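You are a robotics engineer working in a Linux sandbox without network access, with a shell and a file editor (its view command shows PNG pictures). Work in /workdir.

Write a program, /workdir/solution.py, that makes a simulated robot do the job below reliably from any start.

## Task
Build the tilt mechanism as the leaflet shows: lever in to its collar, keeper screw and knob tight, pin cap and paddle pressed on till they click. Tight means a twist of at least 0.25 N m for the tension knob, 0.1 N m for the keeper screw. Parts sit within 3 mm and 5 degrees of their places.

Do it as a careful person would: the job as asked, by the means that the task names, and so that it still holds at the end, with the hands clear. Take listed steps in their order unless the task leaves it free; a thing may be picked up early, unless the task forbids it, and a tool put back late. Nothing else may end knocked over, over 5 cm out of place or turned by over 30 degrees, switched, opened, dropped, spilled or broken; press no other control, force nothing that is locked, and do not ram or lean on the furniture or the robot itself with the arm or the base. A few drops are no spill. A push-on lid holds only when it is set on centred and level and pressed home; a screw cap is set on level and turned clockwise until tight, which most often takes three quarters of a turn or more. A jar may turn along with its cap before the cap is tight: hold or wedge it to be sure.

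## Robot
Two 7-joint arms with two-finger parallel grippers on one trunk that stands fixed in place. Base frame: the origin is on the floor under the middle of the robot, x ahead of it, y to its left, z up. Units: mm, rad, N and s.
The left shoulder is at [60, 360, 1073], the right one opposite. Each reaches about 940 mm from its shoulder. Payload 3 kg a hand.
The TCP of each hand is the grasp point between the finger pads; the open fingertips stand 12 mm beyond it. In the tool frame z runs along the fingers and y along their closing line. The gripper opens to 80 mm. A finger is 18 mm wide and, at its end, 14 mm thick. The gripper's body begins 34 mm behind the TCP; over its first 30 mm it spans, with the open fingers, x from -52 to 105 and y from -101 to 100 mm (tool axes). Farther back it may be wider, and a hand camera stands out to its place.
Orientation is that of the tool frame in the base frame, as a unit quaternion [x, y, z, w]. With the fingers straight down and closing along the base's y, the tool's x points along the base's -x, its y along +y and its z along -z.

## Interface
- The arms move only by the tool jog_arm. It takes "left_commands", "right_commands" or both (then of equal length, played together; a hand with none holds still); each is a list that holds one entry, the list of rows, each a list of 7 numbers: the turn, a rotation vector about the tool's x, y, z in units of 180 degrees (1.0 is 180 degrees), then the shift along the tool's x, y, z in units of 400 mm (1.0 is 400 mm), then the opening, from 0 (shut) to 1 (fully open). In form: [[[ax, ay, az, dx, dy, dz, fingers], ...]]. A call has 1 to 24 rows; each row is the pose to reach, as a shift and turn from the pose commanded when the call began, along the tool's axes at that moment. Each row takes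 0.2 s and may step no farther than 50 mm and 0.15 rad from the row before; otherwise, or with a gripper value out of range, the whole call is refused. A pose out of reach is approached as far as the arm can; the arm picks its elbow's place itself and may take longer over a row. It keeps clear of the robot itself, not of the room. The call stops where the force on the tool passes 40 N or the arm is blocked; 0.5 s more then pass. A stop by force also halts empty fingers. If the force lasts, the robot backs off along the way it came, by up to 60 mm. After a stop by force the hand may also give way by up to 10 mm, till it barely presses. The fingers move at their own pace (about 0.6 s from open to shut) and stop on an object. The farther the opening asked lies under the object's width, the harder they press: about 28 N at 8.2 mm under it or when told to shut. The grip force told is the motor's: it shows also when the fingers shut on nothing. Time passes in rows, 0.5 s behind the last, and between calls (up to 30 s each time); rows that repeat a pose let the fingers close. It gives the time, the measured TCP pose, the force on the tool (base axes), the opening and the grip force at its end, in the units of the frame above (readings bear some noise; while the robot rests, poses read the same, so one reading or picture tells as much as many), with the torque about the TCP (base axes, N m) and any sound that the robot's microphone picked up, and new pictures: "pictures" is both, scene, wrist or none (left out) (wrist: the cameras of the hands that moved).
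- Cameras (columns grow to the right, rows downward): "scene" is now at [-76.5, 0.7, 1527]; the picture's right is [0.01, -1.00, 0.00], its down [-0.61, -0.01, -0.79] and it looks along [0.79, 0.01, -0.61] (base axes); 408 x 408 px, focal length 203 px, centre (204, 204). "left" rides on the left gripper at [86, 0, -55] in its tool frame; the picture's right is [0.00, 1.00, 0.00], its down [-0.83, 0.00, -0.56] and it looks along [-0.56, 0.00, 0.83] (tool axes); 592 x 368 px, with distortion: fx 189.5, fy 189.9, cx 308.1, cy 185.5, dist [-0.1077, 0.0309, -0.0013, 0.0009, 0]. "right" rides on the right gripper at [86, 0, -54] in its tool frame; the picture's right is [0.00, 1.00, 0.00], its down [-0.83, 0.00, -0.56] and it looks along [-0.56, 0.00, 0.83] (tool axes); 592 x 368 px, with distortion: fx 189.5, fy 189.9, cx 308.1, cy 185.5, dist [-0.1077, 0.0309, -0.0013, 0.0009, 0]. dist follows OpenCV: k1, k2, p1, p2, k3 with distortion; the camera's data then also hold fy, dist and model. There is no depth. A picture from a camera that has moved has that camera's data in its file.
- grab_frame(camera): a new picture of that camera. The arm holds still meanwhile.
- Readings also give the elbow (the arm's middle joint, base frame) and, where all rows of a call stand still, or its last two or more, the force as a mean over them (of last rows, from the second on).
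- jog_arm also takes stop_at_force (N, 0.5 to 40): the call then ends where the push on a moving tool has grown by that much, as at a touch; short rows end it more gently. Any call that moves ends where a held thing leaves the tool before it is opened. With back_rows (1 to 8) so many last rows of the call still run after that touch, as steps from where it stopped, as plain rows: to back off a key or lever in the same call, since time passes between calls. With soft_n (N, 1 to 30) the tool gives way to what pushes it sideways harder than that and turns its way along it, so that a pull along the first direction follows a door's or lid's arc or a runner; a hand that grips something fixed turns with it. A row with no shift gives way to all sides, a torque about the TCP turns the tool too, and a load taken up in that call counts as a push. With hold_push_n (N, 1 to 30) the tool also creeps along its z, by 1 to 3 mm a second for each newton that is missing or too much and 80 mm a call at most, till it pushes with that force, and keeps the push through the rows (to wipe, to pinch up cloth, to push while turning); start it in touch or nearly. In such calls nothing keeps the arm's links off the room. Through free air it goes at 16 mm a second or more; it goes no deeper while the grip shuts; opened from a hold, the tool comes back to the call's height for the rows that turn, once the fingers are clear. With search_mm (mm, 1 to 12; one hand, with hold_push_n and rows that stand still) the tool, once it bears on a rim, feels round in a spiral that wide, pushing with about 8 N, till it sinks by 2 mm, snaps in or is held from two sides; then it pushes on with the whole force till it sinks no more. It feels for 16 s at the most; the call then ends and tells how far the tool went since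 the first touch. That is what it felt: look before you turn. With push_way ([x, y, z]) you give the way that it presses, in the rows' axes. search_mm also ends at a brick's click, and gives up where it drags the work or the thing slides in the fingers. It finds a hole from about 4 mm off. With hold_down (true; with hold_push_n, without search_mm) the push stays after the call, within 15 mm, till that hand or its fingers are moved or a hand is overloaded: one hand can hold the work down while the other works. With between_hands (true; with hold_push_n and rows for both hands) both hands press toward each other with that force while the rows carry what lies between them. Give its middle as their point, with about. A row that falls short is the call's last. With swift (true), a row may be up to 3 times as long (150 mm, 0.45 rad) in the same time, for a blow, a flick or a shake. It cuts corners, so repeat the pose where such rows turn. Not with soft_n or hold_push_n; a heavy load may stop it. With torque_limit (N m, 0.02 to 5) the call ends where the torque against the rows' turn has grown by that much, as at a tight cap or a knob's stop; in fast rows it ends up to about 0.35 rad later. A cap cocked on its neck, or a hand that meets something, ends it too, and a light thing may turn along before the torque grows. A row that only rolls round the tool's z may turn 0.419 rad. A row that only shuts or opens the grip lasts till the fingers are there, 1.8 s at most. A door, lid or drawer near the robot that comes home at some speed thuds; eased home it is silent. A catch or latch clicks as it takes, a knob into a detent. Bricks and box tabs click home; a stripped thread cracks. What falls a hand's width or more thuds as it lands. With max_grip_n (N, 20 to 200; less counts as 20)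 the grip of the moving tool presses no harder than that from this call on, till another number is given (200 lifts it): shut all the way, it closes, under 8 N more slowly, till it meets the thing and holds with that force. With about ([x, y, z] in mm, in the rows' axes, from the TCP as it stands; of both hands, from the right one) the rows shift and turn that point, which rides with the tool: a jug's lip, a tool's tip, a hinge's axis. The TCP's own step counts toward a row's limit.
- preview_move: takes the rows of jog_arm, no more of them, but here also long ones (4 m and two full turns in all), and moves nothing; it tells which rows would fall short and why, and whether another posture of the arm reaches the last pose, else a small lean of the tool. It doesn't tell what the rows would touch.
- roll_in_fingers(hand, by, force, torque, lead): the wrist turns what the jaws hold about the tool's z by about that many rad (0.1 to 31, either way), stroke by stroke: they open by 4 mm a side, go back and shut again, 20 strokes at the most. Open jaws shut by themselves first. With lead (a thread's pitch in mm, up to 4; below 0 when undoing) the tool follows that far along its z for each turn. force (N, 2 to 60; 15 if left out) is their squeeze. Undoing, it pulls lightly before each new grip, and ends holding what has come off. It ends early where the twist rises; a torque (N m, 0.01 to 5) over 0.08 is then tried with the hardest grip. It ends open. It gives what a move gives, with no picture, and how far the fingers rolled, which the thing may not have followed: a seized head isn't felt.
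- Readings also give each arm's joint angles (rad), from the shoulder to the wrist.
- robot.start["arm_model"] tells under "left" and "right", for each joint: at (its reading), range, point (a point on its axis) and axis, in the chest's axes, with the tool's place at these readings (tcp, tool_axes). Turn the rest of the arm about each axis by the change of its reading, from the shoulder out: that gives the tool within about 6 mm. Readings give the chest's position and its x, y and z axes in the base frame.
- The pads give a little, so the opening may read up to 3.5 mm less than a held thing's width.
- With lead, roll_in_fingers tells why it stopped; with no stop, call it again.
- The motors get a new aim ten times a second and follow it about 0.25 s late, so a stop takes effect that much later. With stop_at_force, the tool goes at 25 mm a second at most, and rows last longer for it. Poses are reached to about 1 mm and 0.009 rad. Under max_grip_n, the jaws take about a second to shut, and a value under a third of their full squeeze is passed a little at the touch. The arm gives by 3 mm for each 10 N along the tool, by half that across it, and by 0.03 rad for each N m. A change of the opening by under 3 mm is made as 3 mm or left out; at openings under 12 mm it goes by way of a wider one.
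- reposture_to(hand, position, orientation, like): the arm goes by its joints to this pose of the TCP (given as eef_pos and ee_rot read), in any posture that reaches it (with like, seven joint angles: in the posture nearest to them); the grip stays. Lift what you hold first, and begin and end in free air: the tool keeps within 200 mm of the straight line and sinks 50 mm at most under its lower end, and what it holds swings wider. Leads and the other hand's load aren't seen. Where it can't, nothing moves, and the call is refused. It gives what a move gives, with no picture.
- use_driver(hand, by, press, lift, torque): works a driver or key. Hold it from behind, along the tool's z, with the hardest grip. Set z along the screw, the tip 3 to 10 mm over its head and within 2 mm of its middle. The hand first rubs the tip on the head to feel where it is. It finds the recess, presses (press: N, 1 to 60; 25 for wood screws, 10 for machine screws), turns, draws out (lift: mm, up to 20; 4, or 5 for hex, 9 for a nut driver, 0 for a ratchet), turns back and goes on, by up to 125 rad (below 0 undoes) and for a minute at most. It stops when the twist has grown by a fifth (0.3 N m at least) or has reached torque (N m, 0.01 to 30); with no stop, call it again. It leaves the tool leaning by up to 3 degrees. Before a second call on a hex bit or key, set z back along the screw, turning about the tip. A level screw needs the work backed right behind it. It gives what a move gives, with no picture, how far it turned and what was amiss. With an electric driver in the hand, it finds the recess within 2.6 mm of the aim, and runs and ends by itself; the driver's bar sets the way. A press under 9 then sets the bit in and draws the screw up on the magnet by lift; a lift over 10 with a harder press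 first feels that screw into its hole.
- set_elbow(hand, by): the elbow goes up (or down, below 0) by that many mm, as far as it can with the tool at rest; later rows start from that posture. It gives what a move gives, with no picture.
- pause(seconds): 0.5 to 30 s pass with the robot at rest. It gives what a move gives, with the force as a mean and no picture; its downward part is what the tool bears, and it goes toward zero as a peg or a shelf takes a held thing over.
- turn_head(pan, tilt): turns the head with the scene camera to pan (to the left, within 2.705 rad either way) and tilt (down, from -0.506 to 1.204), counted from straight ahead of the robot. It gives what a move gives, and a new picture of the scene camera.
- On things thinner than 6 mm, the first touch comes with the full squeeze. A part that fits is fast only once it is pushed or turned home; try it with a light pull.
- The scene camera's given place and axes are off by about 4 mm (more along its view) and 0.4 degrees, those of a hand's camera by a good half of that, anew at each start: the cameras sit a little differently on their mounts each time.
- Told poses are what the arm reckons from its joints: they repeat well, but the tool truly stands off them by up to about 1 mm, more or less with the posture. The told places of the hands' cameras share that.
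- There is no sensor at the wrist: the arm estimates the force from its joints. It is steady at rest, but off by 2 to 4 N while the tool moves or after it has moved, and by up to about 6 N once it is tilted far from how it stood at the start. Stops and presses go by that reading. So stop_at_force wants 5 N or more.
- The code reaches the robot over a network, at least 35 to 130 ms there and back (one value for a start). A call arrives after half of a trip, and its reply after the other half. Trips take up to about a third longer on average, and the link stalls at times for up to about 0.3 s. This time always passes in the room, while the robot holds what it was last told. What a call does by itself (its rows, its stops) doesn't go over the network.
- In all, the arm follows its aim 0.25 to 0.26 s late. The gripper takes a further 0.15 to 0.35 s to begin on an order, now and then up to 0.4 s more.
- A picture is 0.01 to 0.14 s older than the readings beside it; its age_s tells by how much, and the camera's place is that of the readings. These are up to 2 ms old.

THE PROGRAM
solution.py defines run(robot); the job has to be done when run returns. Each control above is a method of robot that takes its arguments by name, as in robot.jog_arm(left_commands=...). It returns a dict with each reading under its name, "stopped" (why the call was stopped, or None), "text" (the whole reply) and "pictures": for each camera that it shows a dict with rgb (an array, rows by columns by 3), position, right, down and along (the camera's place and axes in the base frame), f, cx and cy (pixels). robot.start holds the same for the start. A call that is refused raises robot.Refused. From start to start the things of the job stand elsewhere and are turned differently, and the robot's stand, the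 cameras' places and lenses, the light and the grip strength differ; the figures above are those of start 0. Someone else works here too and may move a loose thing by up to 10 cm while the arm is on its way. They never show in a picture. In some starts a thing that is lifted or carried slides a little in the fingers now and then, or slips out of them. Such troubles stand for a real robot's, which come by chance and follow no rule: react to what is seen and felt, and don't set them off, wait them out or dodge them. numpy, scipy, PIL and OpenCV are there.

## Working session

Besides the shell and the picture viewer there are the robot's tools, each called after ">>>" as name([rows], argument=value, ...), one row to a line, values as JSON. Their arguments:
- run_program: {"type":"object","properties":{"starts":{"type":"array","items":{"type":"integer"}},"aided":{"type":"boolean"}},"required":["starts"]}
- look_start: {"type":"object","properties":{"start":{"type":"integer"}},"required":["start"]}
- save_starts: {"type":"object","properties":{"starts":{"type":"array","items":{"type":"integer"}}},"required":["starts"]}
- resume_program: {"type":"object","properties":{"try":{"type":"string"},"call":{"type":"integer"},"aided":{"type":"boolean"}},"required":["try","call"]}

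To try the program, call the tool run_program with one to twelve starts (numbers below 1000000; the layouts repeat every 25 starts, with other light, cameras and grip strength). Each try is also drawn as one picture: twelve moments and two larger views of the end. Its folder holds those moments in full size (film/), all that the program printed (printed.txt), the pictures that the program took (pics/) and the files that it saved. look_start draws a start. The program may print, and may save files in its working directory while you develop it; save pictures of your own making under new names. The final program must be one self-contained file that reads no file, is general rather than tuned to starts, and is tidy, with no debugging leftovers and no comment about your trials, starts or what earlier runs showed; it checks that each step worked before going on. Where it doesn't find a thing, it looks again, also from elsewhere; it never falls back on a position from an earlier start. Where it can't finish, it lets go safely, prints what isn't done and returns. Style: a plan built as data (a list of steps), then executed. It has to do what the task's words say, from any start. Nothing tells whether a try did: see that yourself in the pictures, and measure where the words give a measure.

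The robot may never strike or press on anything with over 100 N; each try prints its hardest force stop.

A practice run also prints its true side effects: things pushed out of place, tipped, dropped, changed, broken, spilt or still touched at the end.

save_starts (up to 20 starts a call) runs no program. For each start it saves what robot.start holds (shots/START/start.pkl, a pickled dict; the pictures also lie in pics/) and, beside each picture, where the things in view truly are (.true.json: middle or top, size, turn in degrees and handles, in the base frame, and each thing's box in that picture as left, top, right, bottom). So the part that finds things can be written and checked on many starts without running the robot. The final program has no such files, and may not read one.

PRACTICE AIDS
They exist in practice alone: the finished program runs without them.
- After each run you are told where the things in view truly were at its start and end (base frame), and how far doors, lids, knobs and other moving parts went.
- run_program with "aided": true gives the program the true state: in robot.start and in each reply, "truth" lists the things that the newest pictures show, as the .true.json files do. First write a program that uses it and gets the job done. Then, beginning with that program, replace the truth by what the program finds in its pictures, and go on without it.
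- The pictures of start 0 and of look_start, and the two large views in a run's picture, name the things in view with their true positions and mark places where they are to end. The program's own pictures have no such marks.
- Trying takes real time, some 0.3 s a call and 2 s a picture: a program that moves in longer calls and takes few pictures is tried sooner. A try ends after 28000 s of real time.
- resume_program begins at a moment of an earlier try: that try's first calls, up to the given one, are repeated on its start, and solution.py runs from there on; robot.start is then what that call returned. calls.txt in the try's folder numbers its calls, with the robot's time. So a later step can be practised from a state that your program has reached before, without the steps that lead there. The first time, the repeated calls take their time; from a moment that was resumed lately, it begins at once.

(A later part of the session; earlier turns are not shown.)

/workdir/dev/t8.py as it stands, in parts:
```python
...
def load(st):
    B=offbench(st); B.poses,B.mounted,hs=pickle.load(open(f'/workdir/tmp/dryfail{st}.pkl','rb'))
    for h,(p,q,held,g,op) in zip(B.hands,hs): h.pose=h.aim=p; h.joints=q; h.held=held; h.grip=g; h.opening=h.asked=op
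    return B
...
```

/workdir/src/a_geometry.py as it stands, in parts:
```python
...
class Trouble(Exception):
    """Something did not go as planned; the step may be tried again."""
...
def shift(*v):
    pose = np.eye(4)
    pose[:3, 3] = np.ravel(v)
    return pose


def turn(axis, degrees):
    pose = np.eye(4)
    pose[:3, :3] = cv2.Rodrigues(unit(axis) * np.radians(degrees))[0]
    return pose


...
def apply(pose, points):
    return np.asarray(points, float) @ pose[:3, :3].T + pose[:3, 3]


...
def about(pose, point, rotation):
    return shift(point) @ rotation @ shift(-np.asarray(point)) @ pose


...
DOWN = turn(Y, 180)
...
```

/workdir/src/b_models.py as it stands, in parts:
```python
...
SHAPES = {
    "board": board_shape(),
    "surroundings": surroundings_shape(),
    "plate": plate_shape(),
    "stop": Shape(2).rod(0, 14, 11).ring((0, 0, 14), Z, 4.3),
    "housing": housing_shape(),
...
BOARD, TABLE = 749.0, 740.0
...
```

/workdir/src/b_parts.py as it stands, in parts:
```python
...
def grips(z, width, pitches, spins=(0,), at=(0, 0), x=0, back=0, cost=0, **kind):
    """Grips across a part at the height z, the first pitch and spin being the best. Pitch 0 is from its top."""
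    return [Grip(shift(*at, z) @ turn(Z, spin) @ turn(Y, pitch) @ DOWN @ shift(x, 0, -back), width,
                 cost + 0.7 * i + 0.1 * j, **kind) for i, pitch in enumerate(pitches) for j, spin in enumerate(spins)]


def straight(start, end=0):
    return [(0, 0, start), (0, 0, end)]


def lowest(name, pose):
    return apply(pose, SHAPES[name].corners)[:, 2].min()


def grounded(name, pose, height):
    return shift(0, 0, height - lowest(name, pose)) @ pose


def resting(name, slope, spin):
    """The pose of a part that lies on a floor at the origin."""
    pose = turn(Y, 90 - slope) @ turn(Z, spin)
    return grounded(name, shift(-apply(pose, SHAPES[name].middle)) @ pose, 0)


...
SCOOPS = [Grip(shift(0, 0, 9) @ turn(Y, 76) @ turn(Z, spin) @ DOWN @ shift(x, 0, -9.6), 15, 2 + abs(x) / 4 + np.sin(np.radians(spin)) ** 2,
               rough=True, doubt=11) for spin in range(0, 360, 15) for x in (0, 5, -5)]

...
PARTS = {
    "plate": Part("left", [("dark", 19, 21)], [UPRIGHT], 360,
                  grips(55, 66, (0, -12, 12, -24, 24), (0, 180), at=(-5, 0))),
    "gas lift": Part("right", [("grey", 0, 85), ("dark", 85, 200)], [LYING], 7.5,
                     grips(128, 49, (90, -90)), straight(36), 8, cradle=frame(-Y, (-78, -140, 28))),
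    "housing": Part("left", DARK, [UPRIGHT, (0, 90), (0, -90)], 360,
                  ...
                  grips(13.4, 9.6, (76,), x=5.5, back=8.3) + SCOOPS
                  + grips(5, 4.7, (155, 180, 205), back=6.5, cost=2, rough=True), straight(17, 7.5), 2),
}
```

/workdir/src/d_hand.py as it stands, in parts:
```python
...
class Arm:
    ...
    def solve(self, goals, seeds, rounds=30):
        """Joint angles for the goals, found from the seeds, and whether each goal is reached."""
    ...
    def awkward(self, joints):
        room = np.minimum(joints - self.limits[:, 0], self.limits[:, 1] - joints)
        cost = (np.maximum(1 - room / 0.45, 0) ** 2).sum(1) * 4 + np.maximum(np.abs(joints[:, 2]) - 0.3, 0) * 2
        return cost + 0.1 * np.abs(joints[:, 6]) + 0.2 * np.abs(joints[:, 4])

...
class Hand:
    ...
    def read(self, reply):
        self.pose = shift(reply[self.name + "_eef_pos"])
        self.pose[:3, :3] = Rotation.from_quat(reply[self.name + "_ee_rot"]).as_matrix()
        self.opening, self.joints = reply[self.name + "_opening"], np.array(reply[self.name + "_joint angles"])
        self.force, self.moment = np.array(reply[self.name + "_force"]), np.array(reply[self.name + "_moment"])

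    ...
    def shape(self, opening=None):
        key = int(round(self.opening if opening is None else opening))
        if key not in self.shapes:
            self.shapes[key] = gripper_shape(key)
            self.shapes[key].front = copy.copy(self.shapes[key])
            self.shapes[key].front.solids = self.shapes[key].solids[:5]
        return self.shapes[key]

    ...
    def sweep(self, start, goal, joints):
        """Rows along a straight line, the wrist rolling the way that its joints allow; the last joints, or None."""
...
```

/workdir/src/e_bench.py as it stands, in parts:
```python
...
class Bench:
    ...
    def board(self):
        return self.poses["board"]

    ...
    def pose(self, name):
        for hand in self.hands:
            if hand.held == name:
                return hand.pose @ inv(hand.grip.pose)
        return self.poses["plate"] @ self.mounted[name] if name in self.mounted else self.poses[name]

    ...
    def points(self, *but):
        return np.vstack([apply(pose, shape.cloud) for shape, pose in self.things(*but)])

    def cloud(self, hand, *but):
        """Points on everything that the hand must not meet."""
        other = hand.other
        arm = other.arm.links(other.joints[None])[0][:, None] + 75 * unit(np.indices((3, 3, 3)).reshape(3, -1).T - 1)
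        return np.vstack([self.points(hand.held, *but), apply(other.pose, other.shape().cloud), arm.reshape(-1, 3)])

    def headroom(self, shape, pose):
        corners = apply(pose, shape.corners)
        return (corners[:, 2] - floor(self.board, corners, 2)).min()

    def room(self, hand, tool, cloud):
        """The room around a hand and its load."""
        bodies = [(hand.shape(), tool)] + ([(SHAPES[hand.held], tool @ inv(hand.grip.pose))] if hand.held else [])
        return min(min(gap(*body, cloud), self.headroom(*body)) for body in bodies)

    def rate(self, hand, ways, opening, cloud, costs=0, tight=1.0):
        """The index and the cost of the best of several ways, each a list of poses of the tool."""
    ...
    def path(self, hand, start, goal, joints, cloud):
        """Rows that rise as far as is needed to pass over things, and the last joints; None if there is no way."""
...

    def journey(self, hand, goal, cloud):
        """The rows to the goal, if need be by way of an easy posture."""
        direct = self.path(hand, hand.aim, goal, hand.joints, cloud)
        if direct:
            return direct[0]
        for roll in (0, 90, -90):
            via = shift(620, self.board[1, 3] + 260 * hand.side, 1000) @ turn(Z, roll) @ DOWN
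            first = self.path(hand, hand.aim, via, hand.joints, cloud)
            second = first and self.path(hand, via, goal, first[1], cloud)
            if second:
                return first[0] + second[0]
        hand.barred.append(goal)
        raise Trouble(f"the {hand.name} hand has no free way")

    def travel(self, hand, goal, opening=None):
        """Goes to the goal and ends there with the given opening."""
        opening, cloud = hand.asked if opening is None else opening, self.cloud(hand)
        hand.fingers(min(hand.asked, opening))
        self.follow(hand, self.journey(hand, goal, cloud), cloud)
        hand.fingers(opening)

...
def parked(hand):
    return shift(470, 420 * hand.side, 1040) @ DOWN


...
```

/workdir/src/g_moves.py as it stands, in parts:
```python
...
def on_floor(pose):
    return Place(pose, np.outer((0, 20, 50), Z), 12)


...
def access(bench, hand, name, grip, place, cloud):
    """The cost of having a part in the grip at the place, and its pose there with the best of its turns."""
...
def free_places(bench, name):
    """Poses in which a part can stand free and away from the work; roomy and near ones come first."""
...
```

```bash
cd /workdir && cat src/h_steps.py; cat dev/build.sh dev/base.py dev/dry.py dev/dryall.sh
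```

```text
# ---------------------------------------------------------------- the steps

DRIVER = "screwdriver"
NUDGES = [np.zeros(3)] * 2 + [apply(turn(Z, degrees), (size, 0, 0)) for size, degrees in
                              ((1, 0), (1, 180), (1, 90), (1, 270), (2, 45), (2, 225), (2, 135), (2, 315))]
# The screwdriver's pose as it passes from hand to hand, and the left hand's grips from behind.
MEETING = frame((0, 1, 1), (620, -120, 900))
FROM_BEHIND = grips(177, 33, (0,), (0, 180))
# Where the left hand holds against the push of the right one.
BACKINGS = {"cap": SEATS["pin"] @ shift(0, 0, 91.5), "paddle": frame(Y, (LEVER_HOLE[0], 33, 36))}


def clear_ground(bench, poses):
    """Moves aside what stands where the plate is to come."""
    for name in movable(bench):
        if min(gap(SHAPES["plate"], pose, apply(bench.pose(name), SHAPES[name].cloud)) for pose in poses) < 9:
            set_aside(bench, name)


def draw_plate(bench):
    """Hooks the shut fingers behind the nearer cheek and draws the plate toward the robot."""
    plate = bench.poses["plate"]
    side = -np.sign(plate[0, 1])
    pull = shift(side * plate[:3, 1] * np.clip(plate[0, 3] - 740, 30, 120))
    clear_ground(bench, [blend(plate, pull @ plate, share) for share in (0.5, 1)])
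    hooks = [plate @ shift(-5, 10 * side, 56) @ turn(Z, -90 * side) @ turn(Y, pitch) @ DOWN for pitch in (-15, -22, -29)]
    rated = [(*bench.rate(hand, [[hook, shift(0, 0, 40) @ hook] for hook in hooks], 0, bench.points()), hand) for hand in bench.hands]
    best, _, hand = min(rated, key=lambda r: r[1])
    if best is None:
        raise Trouble("the plate is out of reach")
    bench.park(hand.other)
    bench.travel(hand, shift(0, 0, 40) @ hooks[best], 0)
    if not hand.feel(hooks[best], step=4):
        hand.feel(shift(10 * side * plate[:3, 1]) @ pull @ hooks[best], force=25, step=5)
        bench.poses["plate"] = pull @ plate
    hand.feel(shift(-6 * side * plate[:3, 1]) @ hand.aim, shift(0, 0, 40) @ hand.aim, force=15, step=5)


def bring_plate(bench):
    work = bench.board @ WORK
    clear_ground(bench, [work])
    locate(bench, "plate")
    plate = bench.poses["plate"]
    if apart(plate, work) > 6:
        if not transfer(bench, bench.hands, "plate", on_floor(plate), on_floor(work), False, movable(bench)):
            draw_plate(bench)
        hand = fetch(bench, "plate", on_floor(work), bench.hands).hand
        set_down(bench, hand, on_floor(work))
        sight_plate(bench, hand)
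    if apart(bench.poses["plate"], work) > 10:
        raise Trouble("the plate is not at the place for the work")


def bring(bench, name):
    """Fetches a part and holds it before its seat; returns the turn that it has there."""
    hand = bench.hand_for(name)
    if bench.watcher is not hand:
        sight_plate(bench, hand)
    fetch(bench, name, in_seat(bench, name), [hand])
    return approach(bench, hand, in_seat(bench, name))


def take_aim(bench, hand):
    """Measures the load and, where enough of it shows, the plate in one picture."""
    shot = hand.look()
    shot.blockers.append((hand.other.shape(), hand.other.pose))
    check_load(bench, hand, shot)
    found = fit_plate(bench, bench.poses["plate"], [shot], 1.5, (4, 3, 2, 1.5))
    if found.support > 0.3 and found.count > 100:
        bench.poses["plate"] = found.pose


def insert(bench, hand, spin):
    """Slides the load into its seat by feel; where it bears on something, tries a little to the sides."""
    name, part = hand.held, PARTS[hand.held]
    take_aim(bench, hand)
    seat, way = bench.seat(name), np.array(part.way, float)
    at = lambda point: seat @ shift(point) @ spin @ hand.grip.pose
    hand.feel(at(way[0]))
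    hand.settle(at(way[0]))
    depth = way[0, 2]
    for count, nudge in enumerate(NUDGES):
        ahead = [(*way[np.abs(way[:, 2] - depth).argmin(), :2], depth), *way[way[:, 2] < depth], way[-1] - 3 * Z]
        hand.feel(*(at(point + nudge) for point in ahead), force=9 if count else 6)
        if not hand.bears(hand.grip):
            raise Trouble(f"the {name} has left the fingers")
        depth = (inv(seat) @ bench.pose(name))[2, 3]
        if depth - way[-1, 2] <= part.home:
            bench.mounted[name] = inv(bench.poses["plate"]) @ seat @ shift(way[-1])
            return
        hand.line(shift(3 * seat[:3, 2]) @ hand.aim, step=3)
        depth += 3
    hand.feel(shift((way[0, 2] - depth) * seat[:3, 2]) @ hand.aim, force=20, step=4)
    raise Trouble(f"the {name} does not go in")


def mount(bench, name):
    hand = bench.hand_for(name)
    if name not in bench.mounted:
        insert(bench, hand, bring(bench, name))
        let_go(hand)
    check_seat(bench, hand, name)


def touch(bench, hand, spot):
    """Sets the shut fingertips against a spot whose z points out of it; returns the force read before the touch."""
    pitches = [(pitch, spin) for pitch in (-28, -40, -55, 40, 55) for spin in range(0, 360, 15)]
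    tips = [turn(Z, spin) @ turn(Y, pitch) @ DOWN @ shift(9.2 * np.sign(pitch), 0, -12.4) for pitch, spin in pitches]
    ways = [[spot @ shift(0, 0, out) @ tip for out in (4, 10, 20)] for tip in tips]
    best, _ = bench.rate(hand, ways, 0, bench.cloud(hand), [abs(pitch) / 15 for pitch, _ in pitches], 0)
    if best is None:
        raise Trouble(f"the {hand.name} hand has no room to press")
    bench.travel(hand, ways[best][-1], 0)
    hand.feel(ways[best][0], step=4)
    hand.settle(ways[best][0], 0.8)
    idle = hand.force
    if not hand.feel(spot @ shift(0, 0, -8) @ tips[best], force=5, step=1):
        raise Trouble(f"the {hand.name} hand felt nothing to press on")
    return idle


def clicked(bench):
    return any("snap" in sound or "click" in sound for hand in bench.hands for sound in hand.sounds)


def squeeze(bench, idles):
    """Presses with both hands across the plate, equally hard and harder step by step, till it clicks; then eases off."""
    left, right = bench.hands
    ways, starts = [-hand.side * bench.poses["plate"][:3, 1] for hand in bench.hands], [hand.aim for hand in bench.hands]
    for force in (8, 14, 20, 25, 29, 33, 36, 42, 50):
        goals = [shift(way * np.clip((force + (hand.force - idle) @ way) / 2.4, 0, 6)) @ hand.aim
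                 for hand, way, idle in zip(bench.hands, ways, idles)]
        reply = left.rows([blend(left.aim, goals[0], 0.5), goals[0]], partner=[blend(right.aim, goals[1], 0.5), goals[1]])
        if clicked(bench) or reply["stopped"]:
            break
    eased = [[blend(hand.aim, shift(-12 * way) @ start, share) for share in np.linspace(0, 1, 9)[1:]]
             for hand, way, start in zip(bench.hands, ways, starts)]
    left.rows(eased[0], partner=eased[1])


def press_on(bench, name):
    """The right hand pushes a part on till it clicks, while the left one holds against it."""
    left, right = bench.hands
    if name == "paddle" and name not in bench.mounted:
        bench.mounted["lever"] = check_seat(bench, right, "lever")
    spin = None if name in bench.mounted else bring(bench, name)
    if spin is not None:
        left.sounds, right.sounds = [], []
    if not clicked(bench):
        idle = touch(bench, left, bench.poses["plate"] @ BACKINGS[name])
        if spin is not None:
            insert(bench, right, spin)
            let_go(right)
        if not clicked(bench):
            squeeze(bench, (idle, touch(bench, right, bench.pose(name) @ shift(0, 0, SHAPES[name].size[2] + 2))))
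        left.feel(shift(15 * bench.poses["plate"][:3, 1]) @ left.aim, force=15, step=5)
    check_seat(bench, right, name)
    if not clicked(bench):
        raise Trouble(f"the {name} has not clicked")


def screw_on_knob(bench):
    """Sets the knob on the stud and turns it till it is down and tight."""
    hand = bench.left
    if "knob" in bench.mounted:
        grip, place = PARTS["knob"].grips[0], on_floor(bench.pose("knob"))
        cost, pose = access(bench, hand, "knob", grip, place, bench.cloud(hand, "knob"))
        if cost == np.inf:
            raise Trouble("there is no room to turn the knob")
        bench.travel(hand, shift(0, 0, 50) @ pose @ grip.pose, grip.width + 12)
        hand.feel(pose @ grip.pose, step=4)
    else:
        insert(bench, hand, bring(bench, "knob"))
        grip, hand.held, hand.grip = hand.grip, None, None
    to_go = lambda: (inv(bench.seat("knob")) @ hand.pose @ inv(grip.pose))[2, 3]
    tight = False
    while not tight and to_go() > -4:
        by = np.clip((to_go() + 4.5) / 1.5 * 2 * np.pi, 3, 31)
        before, stopped = to_go(), hand.work("roll_in_fingers", by=by, force=30, torque=0.4, lead=1.5)["stopped"]
        tight = "twist" in (stopped or "")
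        if before - to_go() < 0.2:
            break
    down = to_go() < 2.5
    if tight and not down:
        hand.work("roll_in_fingers", by=-3, force=30, torque=1, lead=-1.5)
    bench.mounted["knob"] = SEATS["knob"] @ shift(0, 0, 0 if down else to_go())
    hand.asked = 0
    hand.fingers(grip.width + 10)
    hand.feel(shift(0, 0, 45) @ hand.aim, force=12, step=5)
    check_seat(bench, hand, "knob")
    if not (tight and down):
        raise Trouble("the knob is not down and tight")


def hand_over(bench, giver, choices):
    """Passes the screwdriver to the other hand, which takes it in one of the given grips."""
    taker = giver.other
    bench.park(taker)
    bench.travel(giver, MEETING @ giver.grip.pose)
    shots = [giver.look()]
    check_load(bench, giver, shots[0])
    ways = [[bench.pose(DRIVER) @ grip.pose @ shift(0, 0, -out) for out in (0, 25, 55)] for grip in choices]
    best, _ = bench.rate(taker, ways, 50, bench.cloud(taker))
    if best is None:
        raise Trouble("there is no room to pass the screwdriver")
    bench.travel(taker, ways[best][-1], 50)
    shots.append(taker.look())
    shots[1].blockers.append((giver.shape(), giver.pose))
    pose = fit(SHAPES[DRIVER], bench.pose(DRIVER), shots, (1.5, 1.5, 1.5, 1, 1, 1)).pose
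    if not taker.feel(pose @ choices[best].pose, force=8, step=5):
        taker.fingers(0)
    if not taker.bears(choices[best]):
        taker.fingers(50)
        taker.feel(ways[best][-1], force=15, step=5)
        raise Trouble(f"the {taker.name} hand did not get hold of the screwdriver")
    taker.held, taker.grip = DRIVER, choices[best]
    giver.grip = replace(giver.grip, width=42)
    let_go(giver)
    giver.line(giver.aim @ shift(0, 0, -50), step=15)
    bench.park(giver)


def pick_driver(bench):
    locate(bench, DRIVER)
    pose = bench.poses[DRIVER]
    if bench.driver_home is None:
        bench.driver_home = pose
    move = transfer(bench, [bench.right], DRIVER, on_floor(pose), on_floor(pose), False)
    if move:
        return pick(bench, move)
    fetch(bench, DRIVER, on_floor(bench.driver_home), [bench.right])


def take_driver(bench):
    """Ends with the screwdriver held from behind by the left hand."""
    if bench.left.held != DRIVER:
        if bench.right.held != DRIVER:
            pick_driver(bench)
        hand_over(bench, bench.right, FROM_BEHIND)
        check_load(bench, bench.left, bench.left.look())


def drive_screw(bench):
    """Turns the keeper screw in till it is down and tight."""
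    take_driver(bench)
    hand = bench.left
    head = lambda: bench.pose("screw") @ shift(0, 0, SHAPES["screw"].size[2])
    spin = approach(bench, hand, Place(head(), np.outer((6, 30), Z), 0))
    for height in (8, 5):
        take_aim(bench, hand)
        if hand.feel(shift(0, 0, height) @ head() @ spin @ hand.grip.pose, step=3):
            hand.line(shift(0, 0, 5) @ hand.aim, step=3)
    stopped = None
    for _ in range(6):
        reply = hand.work("use_driver", by=60, press=10, lift=4, torque=0.3)
        sunk = min(0.2 * reply.get("turned", 0), (bench.mounted["screw"] - SEATS["screw"])[2, 3])
        bench.mounted["screw"], stopped = shift(0, 0, -sunk) @ bench.mounted["screw"], reply["stopped"]
        if stopped:
            break
    down = (inv(bench.seat("screw")) @ bench.pose(DRIVER))[2, 3] < SHAPES["screw"].size[2] + 2.5
    hand.feel(shift(0, 0, 30) @ hand.aim, force=15, step=4)
    if not ("twist" in (stopped or "") and down):
        raise Trouble(f"the keeper screw is not down and tight ({stopped})")
    bench.mounted["screw"] = SEATS["screw"]


def return_driver(bench):
    home = bench.driver_home
    if bench.left.held == DRIVER:
        hand_over(bench, bench.left, PARTS[DRIVER].grips)
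    if bench.right.held != DRIVER:
        pick_driver(bench)
    set_down(bench, bench.right, on_floor(home))
    locate(bench, DRIVER)
    if apart(bench.poses[DRIVER] @ turn(Z, -heading(inv(home) @ bench.poses[DRIVER])), home) > 20:
        raise Trouble("the screwdriver is not back in its place")


def withdraw(bench):
    for hand in bench.hands:
        bench.park(hand)


# ---------------------------------------------------------------- the plan

PLAN = [
    ("find the parts", survey),
    ("bring the plate within reach of both hands", bring_plate),
    ("calibrate the hand cameras on the plate", calibrate_cameras),
    ("set the rubber stop on its peg", mount, "stop"),
    ("lower the housing between the cheeks", mount, "housing"),
    ("push the pivot pin through", mount, "pin"),
    ("press the pin cap on", press_on, "cap"),
    ("set the spring over the stud", mount, "spring"),
    ("set the sleeve over the spring", mount, "sleeve"),
    ("lay the washer on the spring", mount, "washer"),
    ("screw the tension knob on tight", screw_on_knob),
    ("push the lever in to its collar", mount, "lever"),
    ("set the keeper over the lever", mount, "keeper"),
    ("set the keeper screw in its hole", mount, "screw"),
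    ("tighten the keeper screw", drive_screw),
    ("put the screwdriver back", return_driver),
    ("press the paddle on", press_on, "paddle"),
    ("stand the gas lift in the socket", mount, "gas lift"),
    ("take the hands away", withdraw),
]
TRIES = 5


def recover(bench):
    """After a trouble: notes what the hands have lost, and sets down what they still hold, except the screwdriver."""
    bench.watcher = None
    for hand in bench.hands:
        name = hand.held
        if name and not hand.bears(hand.grip):
            bench.poses[name] = grounded(name, bench.pose(name), BOARD)
            bench.tumbled.add(name)
            hand.held = hand.grip = None
        elif name == "plate":
            set_down(bench, hand, on_floor(bench.board @ WORK))
        elif name and name != DRIVER:
            cloud = bench.cloud(hand)
            homes = [] if PARTS[name].cradle is None else [bench.board @ PARTS[name].cradle]
            places = (on_floor(pose) for pose in itertools.chain(homes, (pose for _, pose in free_places(bench, name))))
            place = next((p for p in places if access(bench, hand, name, hand.grip, p, cloud)[0] < np.inf), None)
            if place is None:
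                raise Trouble(f"there is no place to set the {name} down")
            set_down(bench, hand, place)


def carry_out(bench, action, *arguments):
    """Does one step, recovering and trying again after a trouble; tells whether it is done."""
    for attempt in range(TRIES):
        try:
            if attempt:
                recover(bench)
            action(bench, *arguments)
            return True
        except Trouble as trouble:
            print(f"  trouble: {trouble}")
    return False


def run(robot):
    bench = Bench(robot)
    for index, (title, *step) in enumerate(PLAN):
        print(title)
        if not carry_out(bench, *step):
            if "board" in bench.poses:
                carry_out(bench, recover)
                if any(hand.held == DRIVER for hand in bench.hands):
                    carry_out(bench, return_driver)
                carry_out(bench, withdraw)
            print("Not done: " + "; ".join(title for title, *_ in PLAN[index:]))
            return
    print("The tilt mechanism is built.")
#!/bin/sh
# build.sh [extra files]: concatenates src/*.py and the extras into solution.py
cd /workdir; cat src/*.py "$@" > solution.py; python3 -m py_compile solution.py
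"""offline helpers: exec(open('dev/base.py').read())"""
import glob,json,pickle,os,re,time,sys
exec(''.join(open(f).read() for f in sorted(glob.glob('/workdir/src/*.py'))))
np.set_printoptions(precision=1,suppress=True,linewidth=170)
NAMES={'mechanism plate':'plate','rubber stop':'stop','rocker housing':'housing','pivot pin':'pin','tension spring':'spring','spring sleeve':'sleeve','spring washer':'washer','height lever':'lever','lever keeper':'keeper','short gas lift':'gas lift','pin cap':'cap','tension knob':'knob','height paddle':'paddle','cross screwdriver':'screwdriver','keeper screw':'screw'}
def offtruth(st):
    t={}
    for f in glob.glob(f'/workdir/shots/{st}/pics/*.true.json'):
        for x in json.load(open(f))['things']: t[NAMES.get(x['name'],x['name'])]=x
    for f in glob.glob(f'/workdir/runs/026_start{st}/survey.pkl'):
        for d in pickle.load(open(f,'rb')):
            for x in d['truth'] or []: t[NAMES.get(x['name'],x['name'])]=x
    return t
def world(st,seed=0):
    t=offtruth(st); rng=np.random.default_rng(st+100*seed)
    board=shift(t['pin']['centre'][0]+134,t['pin']['centre'][1]-321,749)
    W={'board':board,'surroundings':board}
    for n,x in t.items():
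        if n not in PARTS: continue
        c=np.array(x['centre'],float); fl=shift(c[0],c[1],float(floor(board,c)))
        if PARTS[n].cradle is not None: W[n]=board@PARTS[n].cradle
        elif n in('plate','housing'): W[n]=fl@turn(Z,x['yaw']+90)
        elif n=='keeper': W[n]=fl@turn(Z,x['yaw']-90)
        elif n=='paddle': W[n]=fl@turn(Z,x['yaw']-180)@resting(n,*LYING)
        elif n=='screw': W[n]=fl@turn(Z,rng.uniform(0,360))@resting(n,*(INVERTED if x['tilt']>150 else (14,0)))
        elif x['tilt']>5:
            out=unit([beyond(board,c+a)-beyond(board,c) for a in np.eye(3)])
            W[n]=shift(c)@turn(np.cross(Z,out),x['tilt'])@shift(-SHAPES[n].middle)
        else: W[n]=fl
    W['screwdriver']=board@shift(76,-250,0)@turn(Z,90)@resting('screwdriver',2.3,0)
    W.setdefault('screw',board@shift(38,-440,0)@turn(Z,rng.uniform(0,360))@resting("screw",14,0))
    W.setdefault('washer',board@PARTS['washer'].cradle)
    return W
def sethand(h,p):
    h.pose=h.aim=p; h.joints=h.arm.strain([p])[1][0]
def offbench(st,on=(),seed=0):
    class Rb: start=pickle.load(open(f'/workdir/shots/{st}/start.pkl','rb'))
    B=Bench(Rb); B.poses=world(st,seed)
    if on: B.poses['plate']=B.board@WORK
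    for n in on:
        if n!='plate': del B.poses[n]; B.mounted[n]=SEATS[n]
    for h in B.hands: sethand(h,parked(h))
    return B
def why(B,h,tool,op,*but):
    c,q=h.arm.strain([tool]); sh=h.shape(op)
    print('strain',c,q.round(2).tolist(),'wrist',h.arm.links(q)[0][-1],'floor %.1f'%B.headroom(sh,tool),
          {n:round(g,1) for n in [*B.poses,*B.mounted] if n not in but and (g:=gap(sh,tool,apply(B.pose(n),SHAPES[n].cloud)))<15})
"""dry run with an ideal robot and ideal sight: python3 dev/dry.py [-v] STARTS"""
exec(open('/workdir/dev/base.py').read())
V='-v' in sys.argv; SEED=int(os.environ.get('SEED',0))
class Mock:
    class Refused(Exception): pass
    def __init__(s,st):
        s.start=pickle.load(open(f'/workdir/shots/{st}/start.pkl','rb')); s.h={n:Hand(s,n) for n in('left','right')}
        s.t=s.n=s.pics=0; s.width={'left':0,'right':0}; s.both=0; s.short=0
    def reply(s,stopped=None,text='',**more):
        r={'stopped':stopped,'text':text,'clock':s.t,'pictures':{},**more}; s.n+=1
        for n,h in s.h.items():
            r.update({n+'_eef_pos':h.pose[:3,3],n+'_ee_rot':Rotation.from_matrix(h.pose[:3,:3]).as_quat(),n+'_opening':h.opening,n+'_joint angles':h.joints,n+'_force':[0,0,0],n+'_moment':[0,0,0],n+'_grasp_force':0})
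        return r
    def jog_arm(s,left_commands=None,right_commands=None,**o):
        stopped=None; text=''
        for n,c in (('left',left_commands),('right',right_commands)):
            if not c: continue
            h=s.h[n]; base=last=h.pose; assert 1<=len(c[0])<=24; rows=c[0]
            if o.get('stop_at_force')==5 and h.opening<1: rows=rows[:5]; stopped='touch'
            for row in rows:
                row=np.array(row); p=base@twist(np.r_[row[3:6]*400,row[:3]*180]); d=inv(last)@p; rv=rotvec(d)
                assert norm(d[:3,3])<=50.01 and norm(rv)<=8.59,(d,rv)
                s.t+=max(.2,norm(d[:3,3])/25) if 'stop_at_force' in o else .2
                q,ok=h.arm.solve(p[None],h.joints); h.joints=q[0]; last=p; h.pose=p if ok[0] else h.arm.forward(q)[0][0]; s.short+=not ok[0]
            if row[6]*80>h.opening+1: s.width[n]=s.width[n] if h.opening<1 else 0
            h.opening=max(row[6]*80,s.width[n])
        if left_commands and right_commands:
            s.both+=1; text='heard: snap' if s.both%4==3 else ''
        s.t+=.6; return s.reply(stopped,text)
    def grab_frame(s,camera):
        r=s.reply(); p=dict(s.start['pictures'][camera]); s.pics+=1
        c=s.h[camera].pose@s.h[camera].lens; p.update(position=c[:3,3],right=c[:3,0],down=c[:3,1],along=c[:3,2])
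        r['pictures']={camera:p}; return r
    def roll_in_fingers(s,hand,**a):
        h=s.h[hand]; h.pose=h.pose@shift(0,0,7); s.t+=170; return s.reply('the twist rose')
    def use_driver(s,hand,**a):
        h=s.h[hand]; h.pose=h.pose@shift(0,0,14); s.t+=145; return s.reply('the twist has grown',turned=38)
def fit(shape,pose,*a,**k): return Fit(pose,.7,200,np.zeros(6))
class Evidence:
    def __init__(s,*a): pass
    def weigh(s,n,f): return f
    def examine(s,n,p):
        if n=='screw' and -.6<p[2,2]<0: p=shift(*apply(p,SHAPES[n].middle)[:2],float(floor(BOARDPOSE,p[:3,3])))@turn(Z,np.degrees(np.arctan2(p[1,2],p[0,2])))@resting(n,14,0)
        return Fit(p,.7,200,np.zeros(6))
    def search(s,*a): return []
calibrate=lambda h,s,p=None:p
def dry(st):
    global pick,hand_over,BOARDPOSE
    M=Mock(st); B=Bench(M); log=[]; t0=time.time()
    B.poses=world(st,SEED); BOARDPOSE=B.board
    for h in B.hands: sethand(M.h[h.name],parked(h)); h.read(M.reply()); h.aim=h.pose
    _pick,_over=pick,hand_over
    def pick(b,m):
        i=PARTS[m.name].grips.index(m.grip)
        if V or i>1 or m.cost>6: log.append('%s:%s g%d c%.1f'%(m.name,m.hand.name[0],i,m.cost))
        f=m.hand.fingers
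        def fingers(o):
            if o==PARTS[m.name].squeeze: M.width[m.hand.name]=m.grip.width
            f(o)
        m.hand.fingers=fingers
        try: _pick(b,m)
        finally: del m.hand.fingers
    def hand_over(b,g,c): M.width[g.other.name]=33; _over(b,g,c)
    try:
        for title,action,*a in PLAN[1:]:
            t1,c1=time.time(),M.t
            try: action(B,*a)
            except Trouble as e:
                log.append('FAIL %s: %s'%(title,e)); pickle.dump((B.poses,B.mounted,[(h.pose,h.joints,h.held,h.grip,h.opening) for h in B.hands]),open(f'/workdir/tmp/dryfail{st}.pkl','wb'))
                if V: raise
                break
            if V: print('%-45s sim %4.0f cpu %4.1f'%(title,M.t-c1,time.time()-t1),log); log.clear()
    finally: pick,hand_over=_pick,_over
    print(st,'sim %.0f calls %d pics %d cpu %.0f short %d'%(M.t,M.n,M.pics,time.time()-t0,M.short),' | '.join(log),flush=True)
if __name__=='__main__':
    for st in [int(a) for a in sys.argv[1:] if a!='-v']: dry(st)
cd /workdir; export OMP_NUM_THREADS=1 OPENBLAS_NUM_THREADS=1
echo ${@:-$(seq 0 19)} | tr ' ' '\n' | xargs -P2 -n1 python3 dev/dry.py 2>&1 | sed 's/ calls [0-9]*//; s/ short 0//; s/ | paddle:r g[12] c[0-9.]*//; s/pin:l g2 c[0-9.]*//' | sort -n
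```

```bash
cd /workdir && cat dev/t8.py dev/t7.py; ls tmp/dryfail*; cat dev/offshot.py
```

```text
exec(open('/workdir/dev/base.py').read())
def load(st):
    B=offbench(st); B.poses,B.mounted,hs=pickle.load(open(f'/workdir/tmp/dryfail{st}.pkl','rb'))
    for h,(p,q,held,g,op) in zip(B.hands,hs): h.pose=h.aim=p; h.joints=q; h.held=held; h.grip=g; h.opening=h.asked=op
    return B
if __name__=='__main__':
  for a in sys.argv[1:]:
    st,n=a.split(':'); B=load(int(st)); cloud=B.points(n); S=on_floor(B.poses[n]); P=in_seat(B,n); h=B.hand_for(n)
    print(st,n,'at',apply(inv(B.board),B.middle(n)),'z',B.poses[n][:3,2].round(2).tolist(),'loadgap',min(gap(SHAPES[n],shift(s)@P.pose,B.points(n,'plate','board',*B.mounted)) for s in P.shifts))
    print('  src',{(hh.name[0],i):round(c,1) for hh in B.hands for i,g in enumerate(PARTS[n].grips) if (c:=float(access(B,hh,n,g,S,cloud)[0]))<99})
    print('  seat',{i:round(c,1) for i,g in enumerate(PARTS[n].grips) if not g.rough and (c:=float(access(B,h,n,g,P,cloud)[0]))<99})
    print('  free',[apply(inv(B.board),p[:3,3])[:2].round().tolist() for y,p in free_places(B,n) if y==0])
exec(open('/workdir/dev/base.py').read())
ORDER=['plate','stop','housing','pin','cap','spring','sleeve','washer','knob','lever','keeper','screw','paddle','gas lift']
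st=int(sys.argv[1])
for n in sys.argv[2:] or ORDER[1:]:
    B=offbench(st,ORDER[:ORDER.index(n)]); h=B.hand_for(n); cloud=B.points(n); line=''
    for i,g in enumerate(PARTS[n].grips):
        own=h.shape(min(g.width+8,80)).distance(apply(inv(g.pose),SHAPES[n].cloud)).min()
        if own<1: line+=' OWN%d(%.1f)'%(i,own)
        if g.rough: continue
        P=in_seat(B,n); c,p=access(B,h,n,g,P,cloud); c2,_=access(B,h,n,g,on_floor(B.poses[n]),cloud)
        gp=gap(h.shape(g.width+8),shift(P.shifts[0])@p@g.pose,cloud) if p is not None else 0
        line+=' g%d %.1f[%.1f]/%.1f'%(i,c,gp,c2)
    print(n,line)
B=offbench(st,ORDER[:11]); h=B.right; g=PARTS['screw'].grips[0]
for a in range(0,360,30): why(B,h,B.seat('screw')@shift(0,0,7.5)@turn(Z,a)@g.pose,17.6,'screw')
tmp/dryfail0.pkl
tmp/dryfail1.pkl
tmp/dryfail10.pkl
tmp/dryfail11.pkl
tmp/dryfail12.pkl
tmp/dryfail13.pkl
tmp/dryfail14.pkl
tmp/dryfail15.pkl
tmp/dryfail16.pkl
tmp/dryfail17.pkl
tmp/dryfail18.pkl
tmp/dryfail19.pkl
tmp/dryfail4.pkl
tmp/dryfail5.pkl
tmp/dryfail6.pkl
tmp/dryfail7.pkl
tmp/dryfail8.pkl
tmp/dryfail9.pkl
"""load saved pictures as Shots: exec after off.py"""
from PIL import Image, ImageDraw
class FakeHand:
    shapes={}
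    shape=Hand.shape
def loadshot(path,mount=None,opening=80):
    path=path.replace('.png','').replace('.json','')
    d=json.load(open(path+'.json')); d['rgb']=np.array(Image.open(path+'.png').convert('RGB'))
    h=FakeHand(); h.mount=np.zeros(6) if mount is None else mount; h.opening=opening
    c=shift(d['position']); c[:3,:3]=Rotation.from_matrix(np.column_stack([d['right'],d['down'],d['along']])).as_matrix()
    lens=shift(86,0,-54.5); lens[:3,:3]=Rotation.from_matrix(np.array([[0,1,0],[-.829,0,-.559],[-.559,0,.829]]).T).as_matrix()
    h.pose=c@inv(lens)
    return Shot(d,h)
def overlay(s,items,centre=None,half=30,sc=8,gamma=.6,blockers=(),rot=True):
    if centre is None: x0=y0=0; H,W=s.rgb.shape[:2]
    else:
        c=s.project(np.array([centre],float))[0]; x0,y0=int(c[0])-half,int(c[1])-half; H=W=2*half
    M=np.array([[sc,0,-(x0-.5)*sc-.5],[0,sc,-(y0-.5)*sc-.5]],float)
    im=cv2.warpAffine((255*(s.rgb/255)**gamma).astype(np.uint8),M,(int(W*sc),int(H*sc)),flags=cv2.INTER_CUBIC)
    for k,(sh,p) in enumerate(items):
        _,px,_=s.outline(sh,p,blockers)
        for q in px@M[:,:2].T+M[:,2]: cv2.circle(im,(int(round(q[0])),int(round(q[1]))),1 if sc>3 else 0,[(0,255,0),(255,0,255),(0,255,255),(255,255,0)][k%4],-1)
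    return im[::-1,::-1].copy() if rot else im
def save(ims,cols,out):
    h=max(i.shape[0] for i in ims);w=max(i.shape[1] for i in ims)
    M=np.zeros((h*(-(-len(ims)//cols)),w*cols,3),np.uint8)
    for k,i in enumerate(ims): M[k//cols*h:k//cols*h+i.shape[0],k%cols*w:k%cols*w+i.shape[1]]=i
    Image.fromarray(M).save(out)
```

```bash
cd /workdir && export OMP_NUM_THREADS=1 && python3 - <<'E'
import re
p='src/e_bench.py'; s=open(p).read()
old=s[s.index("    def journey("):s.index("    def travel(")]
new='''    def journey(self, hand, goal, cloud):
        """The rows to the goal, if need be by way of an easy posture or of a long step back."""
        direct = self.path(hand, hand.aim, goal, hand.joints, cloud)
        if direct:
            return direct[0]
        easy = [shift(620, self.board[1, 3] + 260 * hand.side, 1000) @ turn(Z, roll) @ DOWN for roll in (0, 90, -90)]
        for via in [hand.aim @ shift(0, 0, -140)] + easy:
            first = self.path(hand, hand.aim, via, hand.joints, cloud)
            second = first and self.path(hand, via, goal, first[1], cloud)
            if second:
                return first[0] + second[0]
        hand.barred.append(goal)
        raise Trouble(f"the {hand.name} hand has no free way")

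'''
s=s.replace(old,new); open(p,'w').write(s)
p='src/b_parts.py'; s=open(p).read()
s=s.replace("for x in (0, 5, -5)]","for x in (0, 4, -4, 7, -7)]")
s=s.replace("""+ grips(5, 4.7, (155, 180, 205), back=6.5, cost=2, rough=True), straight(17, 7.5), 2),""",
"""+ [grip for x in (0, 5, -5) for grip in grips(5, 4.7, (155, 180, 205), x=x, back=6.5, cost=2 + abs(x), rough=True)],
                  straight(17, 7.5), 2),""")
open(p,'w').write(s)
E
sh dev/dryall.sh 0 4 12 11; python3 dev/t8.py 11:stop
```

```text
0 sim 1171 pics 104 cpu 31 housing:l g11 c2.6 | screw:r g12 c4.0 | FAIL stand the gas lift in the socket: the right hand has no free way
4 sim 802 pics 80 cpu 25 stop:l g3 c2.9 | FAIL set the keeper screw in its hole: there is no way to take the screw
11 sim 172 pics 25 cpu 46 FAIL set the rubber stop on its peg: there is no way to take the stop
12 sim 809 pics 84 cpu 26  | FAIL set the keeper screw in its hole: there is no way to take the screw
11 stop at [  50. -520.   -2.] z [-0.0, -0.0, 1.0] loadgap 40
  src {('r', 0): -0.3, ('r', 1): -0.2, ('r', 2): -0.1, ('r', 3): -0.1}
  seat {0: 1.1}
  free [[50.0, -520.0], [-10.0, -520.0], [-70.0, -540.0], [-130.0, -520.0], [60.0, -420.0], [-70.0, -390.0]]
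```

```bash
cd /workdir && export OMP_NUM_THREADS=1 && python3 dev/t8.py 4:screw 12:screw; cat > tmp/a.py <<'E'
import sys; sys.argv=['x']
exec(open('/workdir/dev/t8.py').read().split("if __name__")[0])
B=load(0); h=B.right; cloud=B.cloud(h)
print(h.pose.round(2).tolist(),h.joints.round(2).tolist(), B.room(h,h.pose,cloud))
for back in (60,100,140):
    via=h.aim@shift(0,0,-back); print(back,h.arm.solve(via[None],h.joints), B.room(h,via,cloud), B.path(h,h.aim,via,h.joints,cloud) is not None)
for roll in (0,90,-90):
    via=shift(620, B.board[1, 3] + 260 * h.side, 1000) @ turn(Z, roll) @ DOWN
    for z in (0,50,100,200):
        print(roll,z,h.sweep(shift(0,0,z)@h.aim@shift(0,0,-60),shift(0,0,max(z-54,0))@via,h.joints)[1])
E
python3 tmp/a.py
```

```text
4 screw at [  15.  -459.    -1.2] z [0.0, -0.0, -1.0] loadgap 40
  src {('r', 125): -0.1, ('r', 126): -0.1, ('r', 127): -0.0, ('r', 128): -0.1}
  seat {0: 1.1}
  free [[2.0, -510.0], [2.0, -390.0], [-58.0, -510.0], [52.0, -550.0], [-118.0, -510.0], [-58.0, -400.0]]
12 screw at [-179.  -403.    -4.8] z [-0.01, 0.97, 0.24] loadgap 40
  src {}
  seat {0: 1.1}
  free [[-158.0, -510.0], [-98.0, -510.0], [-38.0, -510.0], [2.0, -390.0], [22.0, -510.0], [-68.0, -400.0]]
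[[0.0, -0.82, 0.57, 643.8], [0.0, -0.57, -0.82, 95.46], [1.0, 0.0, -0.0, 946.0], [0.0, 0.0, 0.0, 1.0]] [0.96, 1.27, 0.01, 0.78, -1.42, 1.89, -1.07] 15.346594539048146
60 (array([[ 1.3,  1.6, -1.1,  0.5, -0.4,  1.8, -1.3]]), array([False])) 36.18513754126434 False
100 (array([[ 1.4,  1.7, -1.4,  0.5, -0. ,  1.8, -1.4]]), array([False])) 36.18513754126438 False
140 (array([[ 1.4,  1.7, -1.4,  0.5,  0. ,  1.8, -1.4]]), array([False])) 36.18513754126434 False
0 0 None
0 50 None
0 100 None
0 200 None
90 0 None
90 50 None
90 100 None
90 200 None
-90 0 None
-90 50 None
-90 100 None
-90 200 None
```

```bash
cd /workdir && export OMP_NUM_THREADS=1 && cat > tmp/a.py <<'E'
import sys; sys.argv=['x']
exec(open('/workdir/dev/t8.py').read().split("if __name__")[0])
B=load(0); h=B.right; cloud=B.cloud(h)
goal=parked(h)
for off in itertools.product((0,-100,-200),(0,-100),(0,100)):
    via=shift(off)@h.aim; t=time.time()
    f=B.path(h,h.aim,via,h.joints,cloud) if any(off) else None
    s=f and B.path(h,via,goal,f[1],cloud)
    print(off,bool(f),bool(s),round(time.time()-t,1))
g=PARTS['gas lift'].grips
seat=B.seat('gas lift'); cl=B.points('gas lift')
for gi,gg in enumerate(g):
  out=[]
  for a in range(0,360,15):
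    tool=seat@turn(Z,a)@gg.pose
    ways=[[tool,tool@shift(0,0,-40),shift(0,0,36)@tool]]
    b,c=B.rate(h,ways,57,cl)
    if b is not None: out.append((a,tool[:3,2].round(1).tolist(),round(c,1)))
  print(gi,out)
E
python3 tmp/a.py
```

```text
(0, 0, 0) False False 0.0
(0, 0, 100) True True 0.1
(0, -100, 0) True True 0.5
(0, -100, 100) False False 0.7
(-100, 0, 0) True True 0.1
(-100, 0, 100) True True 0.1
(-100, -100, 0) False False 0.7
(-100, -100, 100) False False 0.7
(-200, 0, 0) True True 0.1
(-200, 0, 100) True True 0.1
(-200, -100, 0) True True 0.7
(-200, -100, 100) True True 0.7
0 [(135, [0.6, -0.8, -0.0], np.float64(0.1)), (150, [0.8, -0.6, -0.0], np.float64(0.1)), (165, [0.9, -0.4, -0.0], np.float64(0.1)), (180, [1.0, -0.2, -0.0], np.float64(0.2)), (195, [1.0, 0.1, -0.0], np.float64(0.2)), (210, [0.9, 0.3, -0.0], np.float64(2.3)), (240, [0.6, 0.8, -0.0], np.float64(1.7)), (255, [0.4, 0.9, -0.0], np.float64(0.3)), (270, [0.2, 1.0, -0.0], np.float64(0.2)), (285, [-0.1, 1.0, -0.0], np.float64(0.2)), (300, [-0.3, 0.9, -0.0], np.float64(0.1)), (315, [-0.6, 0.8, -0.0], np.float64(0.1))]
1 [(60, [0.6, 0.8, 0.0], np.float64(2.8)), (75, [0.4, 0.9, 0.0], np.float64(1.2)), (90, [0.2, 1.0, 0.0], np.float64(0.8)), (105, [-0.1, 1.0, 0.0], np.float64(0.6)), (120, [-0.3, 0.9, 0.0], np.float64(0.5)), (135, [-0.6, 0.8, 0.0], np.float64(0.6)), (315, [0.6, -0.8, 0.0], np.float64(3.9)), (330, [0.8, -0.6, 0.0], np.float64(5.0)), (345, [0.9, -0.4, 0.0], np.float64(6.0))]
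```

```bash
cd /workdir && export OMP_NUM_THREADS=1 && python3 - <<'E'
p='src/e_bench.py'; s=open(p).read()
s=s.replace("if need be by way of an easy posture or of a long step back.","if need be by way of a step aside or of an easy posture.")
s=s.replace("for via in [hand.aim @ shift(0, 0, -140)] + easy:","for via in [shift(step) @ hand.aim for step in (-100 * X, 100 * Z)] + easy:")
open(p,'w').write(s)
p='src/d_hand.py'; s=open(p).read()
s=s.replace("return cost + 0.1 * np.abs(joints[:, 6]) + 0.2 * np.abs(joints[:, 4])","return cost + 0.1 * np.abs(joints[:, 6]) + 0.2 * np.abs(joints[:, 4]) + 0.4 * np.maximum(1.4 - joints[:, 3], 0)")
open(p,'w').write(s)
E
cat > tmp/a.py <<'E'
import sys; sys.argv=['x']
exec(open('/workdir/dev/t8.py').read().split("if __name__")[0])
B=load(4); h=B.right; name='screw'; cloud=B.points(name)
G=PARTS[name].grips
yaw,pose=next(free_places(B,name))
for tip in (0,32,45,60):
  for i in range(121,len(G)):
    out=[]
    for yaw in range(0,360,30):
        p=shift(pose[:3,3]*(1,1,0)+Z*TABLE)@turn(Z,yaw)@resting(name,14,0)
        tipped = about(p, apply(p, SHAPES[name].middle), turn(p[:3, 1], tip))
        T = on_floor(grounded(name, tipped, lowest(name, p) + 0.22 * tip))
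        c,_=access(B,h,name,G[i],T,cloud)
        if c<99: out.append((yaw,round(float(c),1)))
    hr=max(B.headroom(h.shape(17),T.pose@s@G[i].pose) for s in PARTS[name].turns)
    print(tip,i,T.pose[:3,2].round(2).tolist(),round(hr,1),out[:4])
B=load(12); cloud=B.points(name); S=on_floor(B.poses[name])
for i,g in enumerate(G):
    hr=max(B.headroom(h.shape(g.width+12),S.pose@s@g.pose) for s in PARTS[name].turns)
    if hr>-4: print(i,round(hr,1),end='; ')
E
python3 tmp/a.py
```

```text
0 121 [0.84, -0.49, 0.24] -42.8 []
0 122 [0.84, -0.49, 0.24] -116.3 []
0 123 [0.84, -0.49, 0.24] -97.3 []
0 124 [0.84, -0.49, 0.24] -37.9 []
0 125 [0.84, -0.49, 0.24] -111.7 []
0 126 [0.84, -0.49, 0.24] -100.9 []
0 127 [0.84, -0.49, 0.24] -47.7 []
0 128 [0.84, -0.49, 0.24] -118.8 []
0 129 [0.84, -0.49, 0.24] -93.7 []
32 121 [0.82, -0.48, -0.31] -3.6 [(0, 3.6), (30, 0.1), (60, 0.0), (90, 0.0)]
32 122 [0.82, -0.48, -0.31] -25.3 []
32 123 [0.82, -0.48, -0.31] -30.6 []
32 124 [0.82, -0.48, -0.31] 5.6 [(0, 3.6), (30, 0.1), (60, 0.0), (90, 0.0)]
32 125 [0.82, -0.48, -0.31] -20.5 []
32 126 [0.82, -0.48, -0.31] -34.2 []
32 127 [0.82, -0.48, -0.31] -7.2 []
32 128 [0.82, -0.48, -0.31] -30.0 []
32 129 [0.82, -0.48, -0.31] -26.9 []
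45 121 [0.74, -0.43, -0.52] 8.9 [(0, 0.2), (30, 0.1), (60, -0.0), (90, -0.1)]
45 122 [0.74, -0.43, -0.52] -7.4 []
45 123 [0.74, -0.43, -0.52] 1.9 [(0, -0.1), (30, 0.1), (60, 0.0), (90, 0.0)]
45 124 [0.74, -0.43, -0.52] 11.7 [(0, 0.1), (30, 0.1), (60, -0.0), (90, -0.1)]
45 125 [0.74, -0.43, -0.52] -3.1 []
45 126 [0.74, -0.43, -0.52] -0.8 [(0, -0.0), (30, 0.1), (60, 0.0), (90, 0.0)]
45 127 [0.74, -0.43, -0.52] 6.1 [(0, 0.2), (30, 0.1), (60, -0.0), (90, -0.1)]
45 128 [0.74, -0.43, -0.52] -11.7 []
45 129 [0.74, -0.43, -0.52] 4.6 [(0, -0.1), (30, 0.1), (60, 0.0), (90, 0.0)]
60 121 [0.6, -0.35, -0.72] 14.8 [(0, 0.0), (30, 0.2), (60, -0.1), (90, -0.1)]
60 122 [0.6, -0.35, -0.72] 8.9 [(0, 1.6), (30, 0.1), (60, -0.0), (90, -0.1)]
60 123 [0.6, -0.35, -0.72] 14.8 [(0, -0.3), (30, -0.2), (60, -0.1), (90, -0.1)]
60 124 [0.6, -0.35, -0.72] 16.4 [(0, 0.0), (30, 0.3), (60, -0.1), (90, -0.1)]
60 125 [0.6, -0.35, -0.72] 16.2 [(0, 1.4), (30, 0.1), (60, -0.0), (90, -0.1)]
60 126 [0.6, -0.35, -0.72] 13.2 [(0, -0.3), (30, -0.2), (60, -0.1), (90, -0.1)]
60 127 [0.6, -0.35, -0.72] 13.2 [(0, 0.0), (30, -0.0), (60, -0.1), (90, -0.1)]
60 128 [0.6, -0.35, -0.72] 5.6 [(0, 1.8), (30, 0.1), (60, -0.0), (90, -0.0)]
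60 129 [0.6, -0.35, -0.72] 16.4 [(0, -0.3), (30, -0.2), (60, -0.1), (90, -0.1)]
31 -3.4; 33 -1.5; 35 -3.4; 38 -3.3; 91 -3.4; 92 -1.5; 94 -3.4; 97 -3.3; 99 -2.1; 
```

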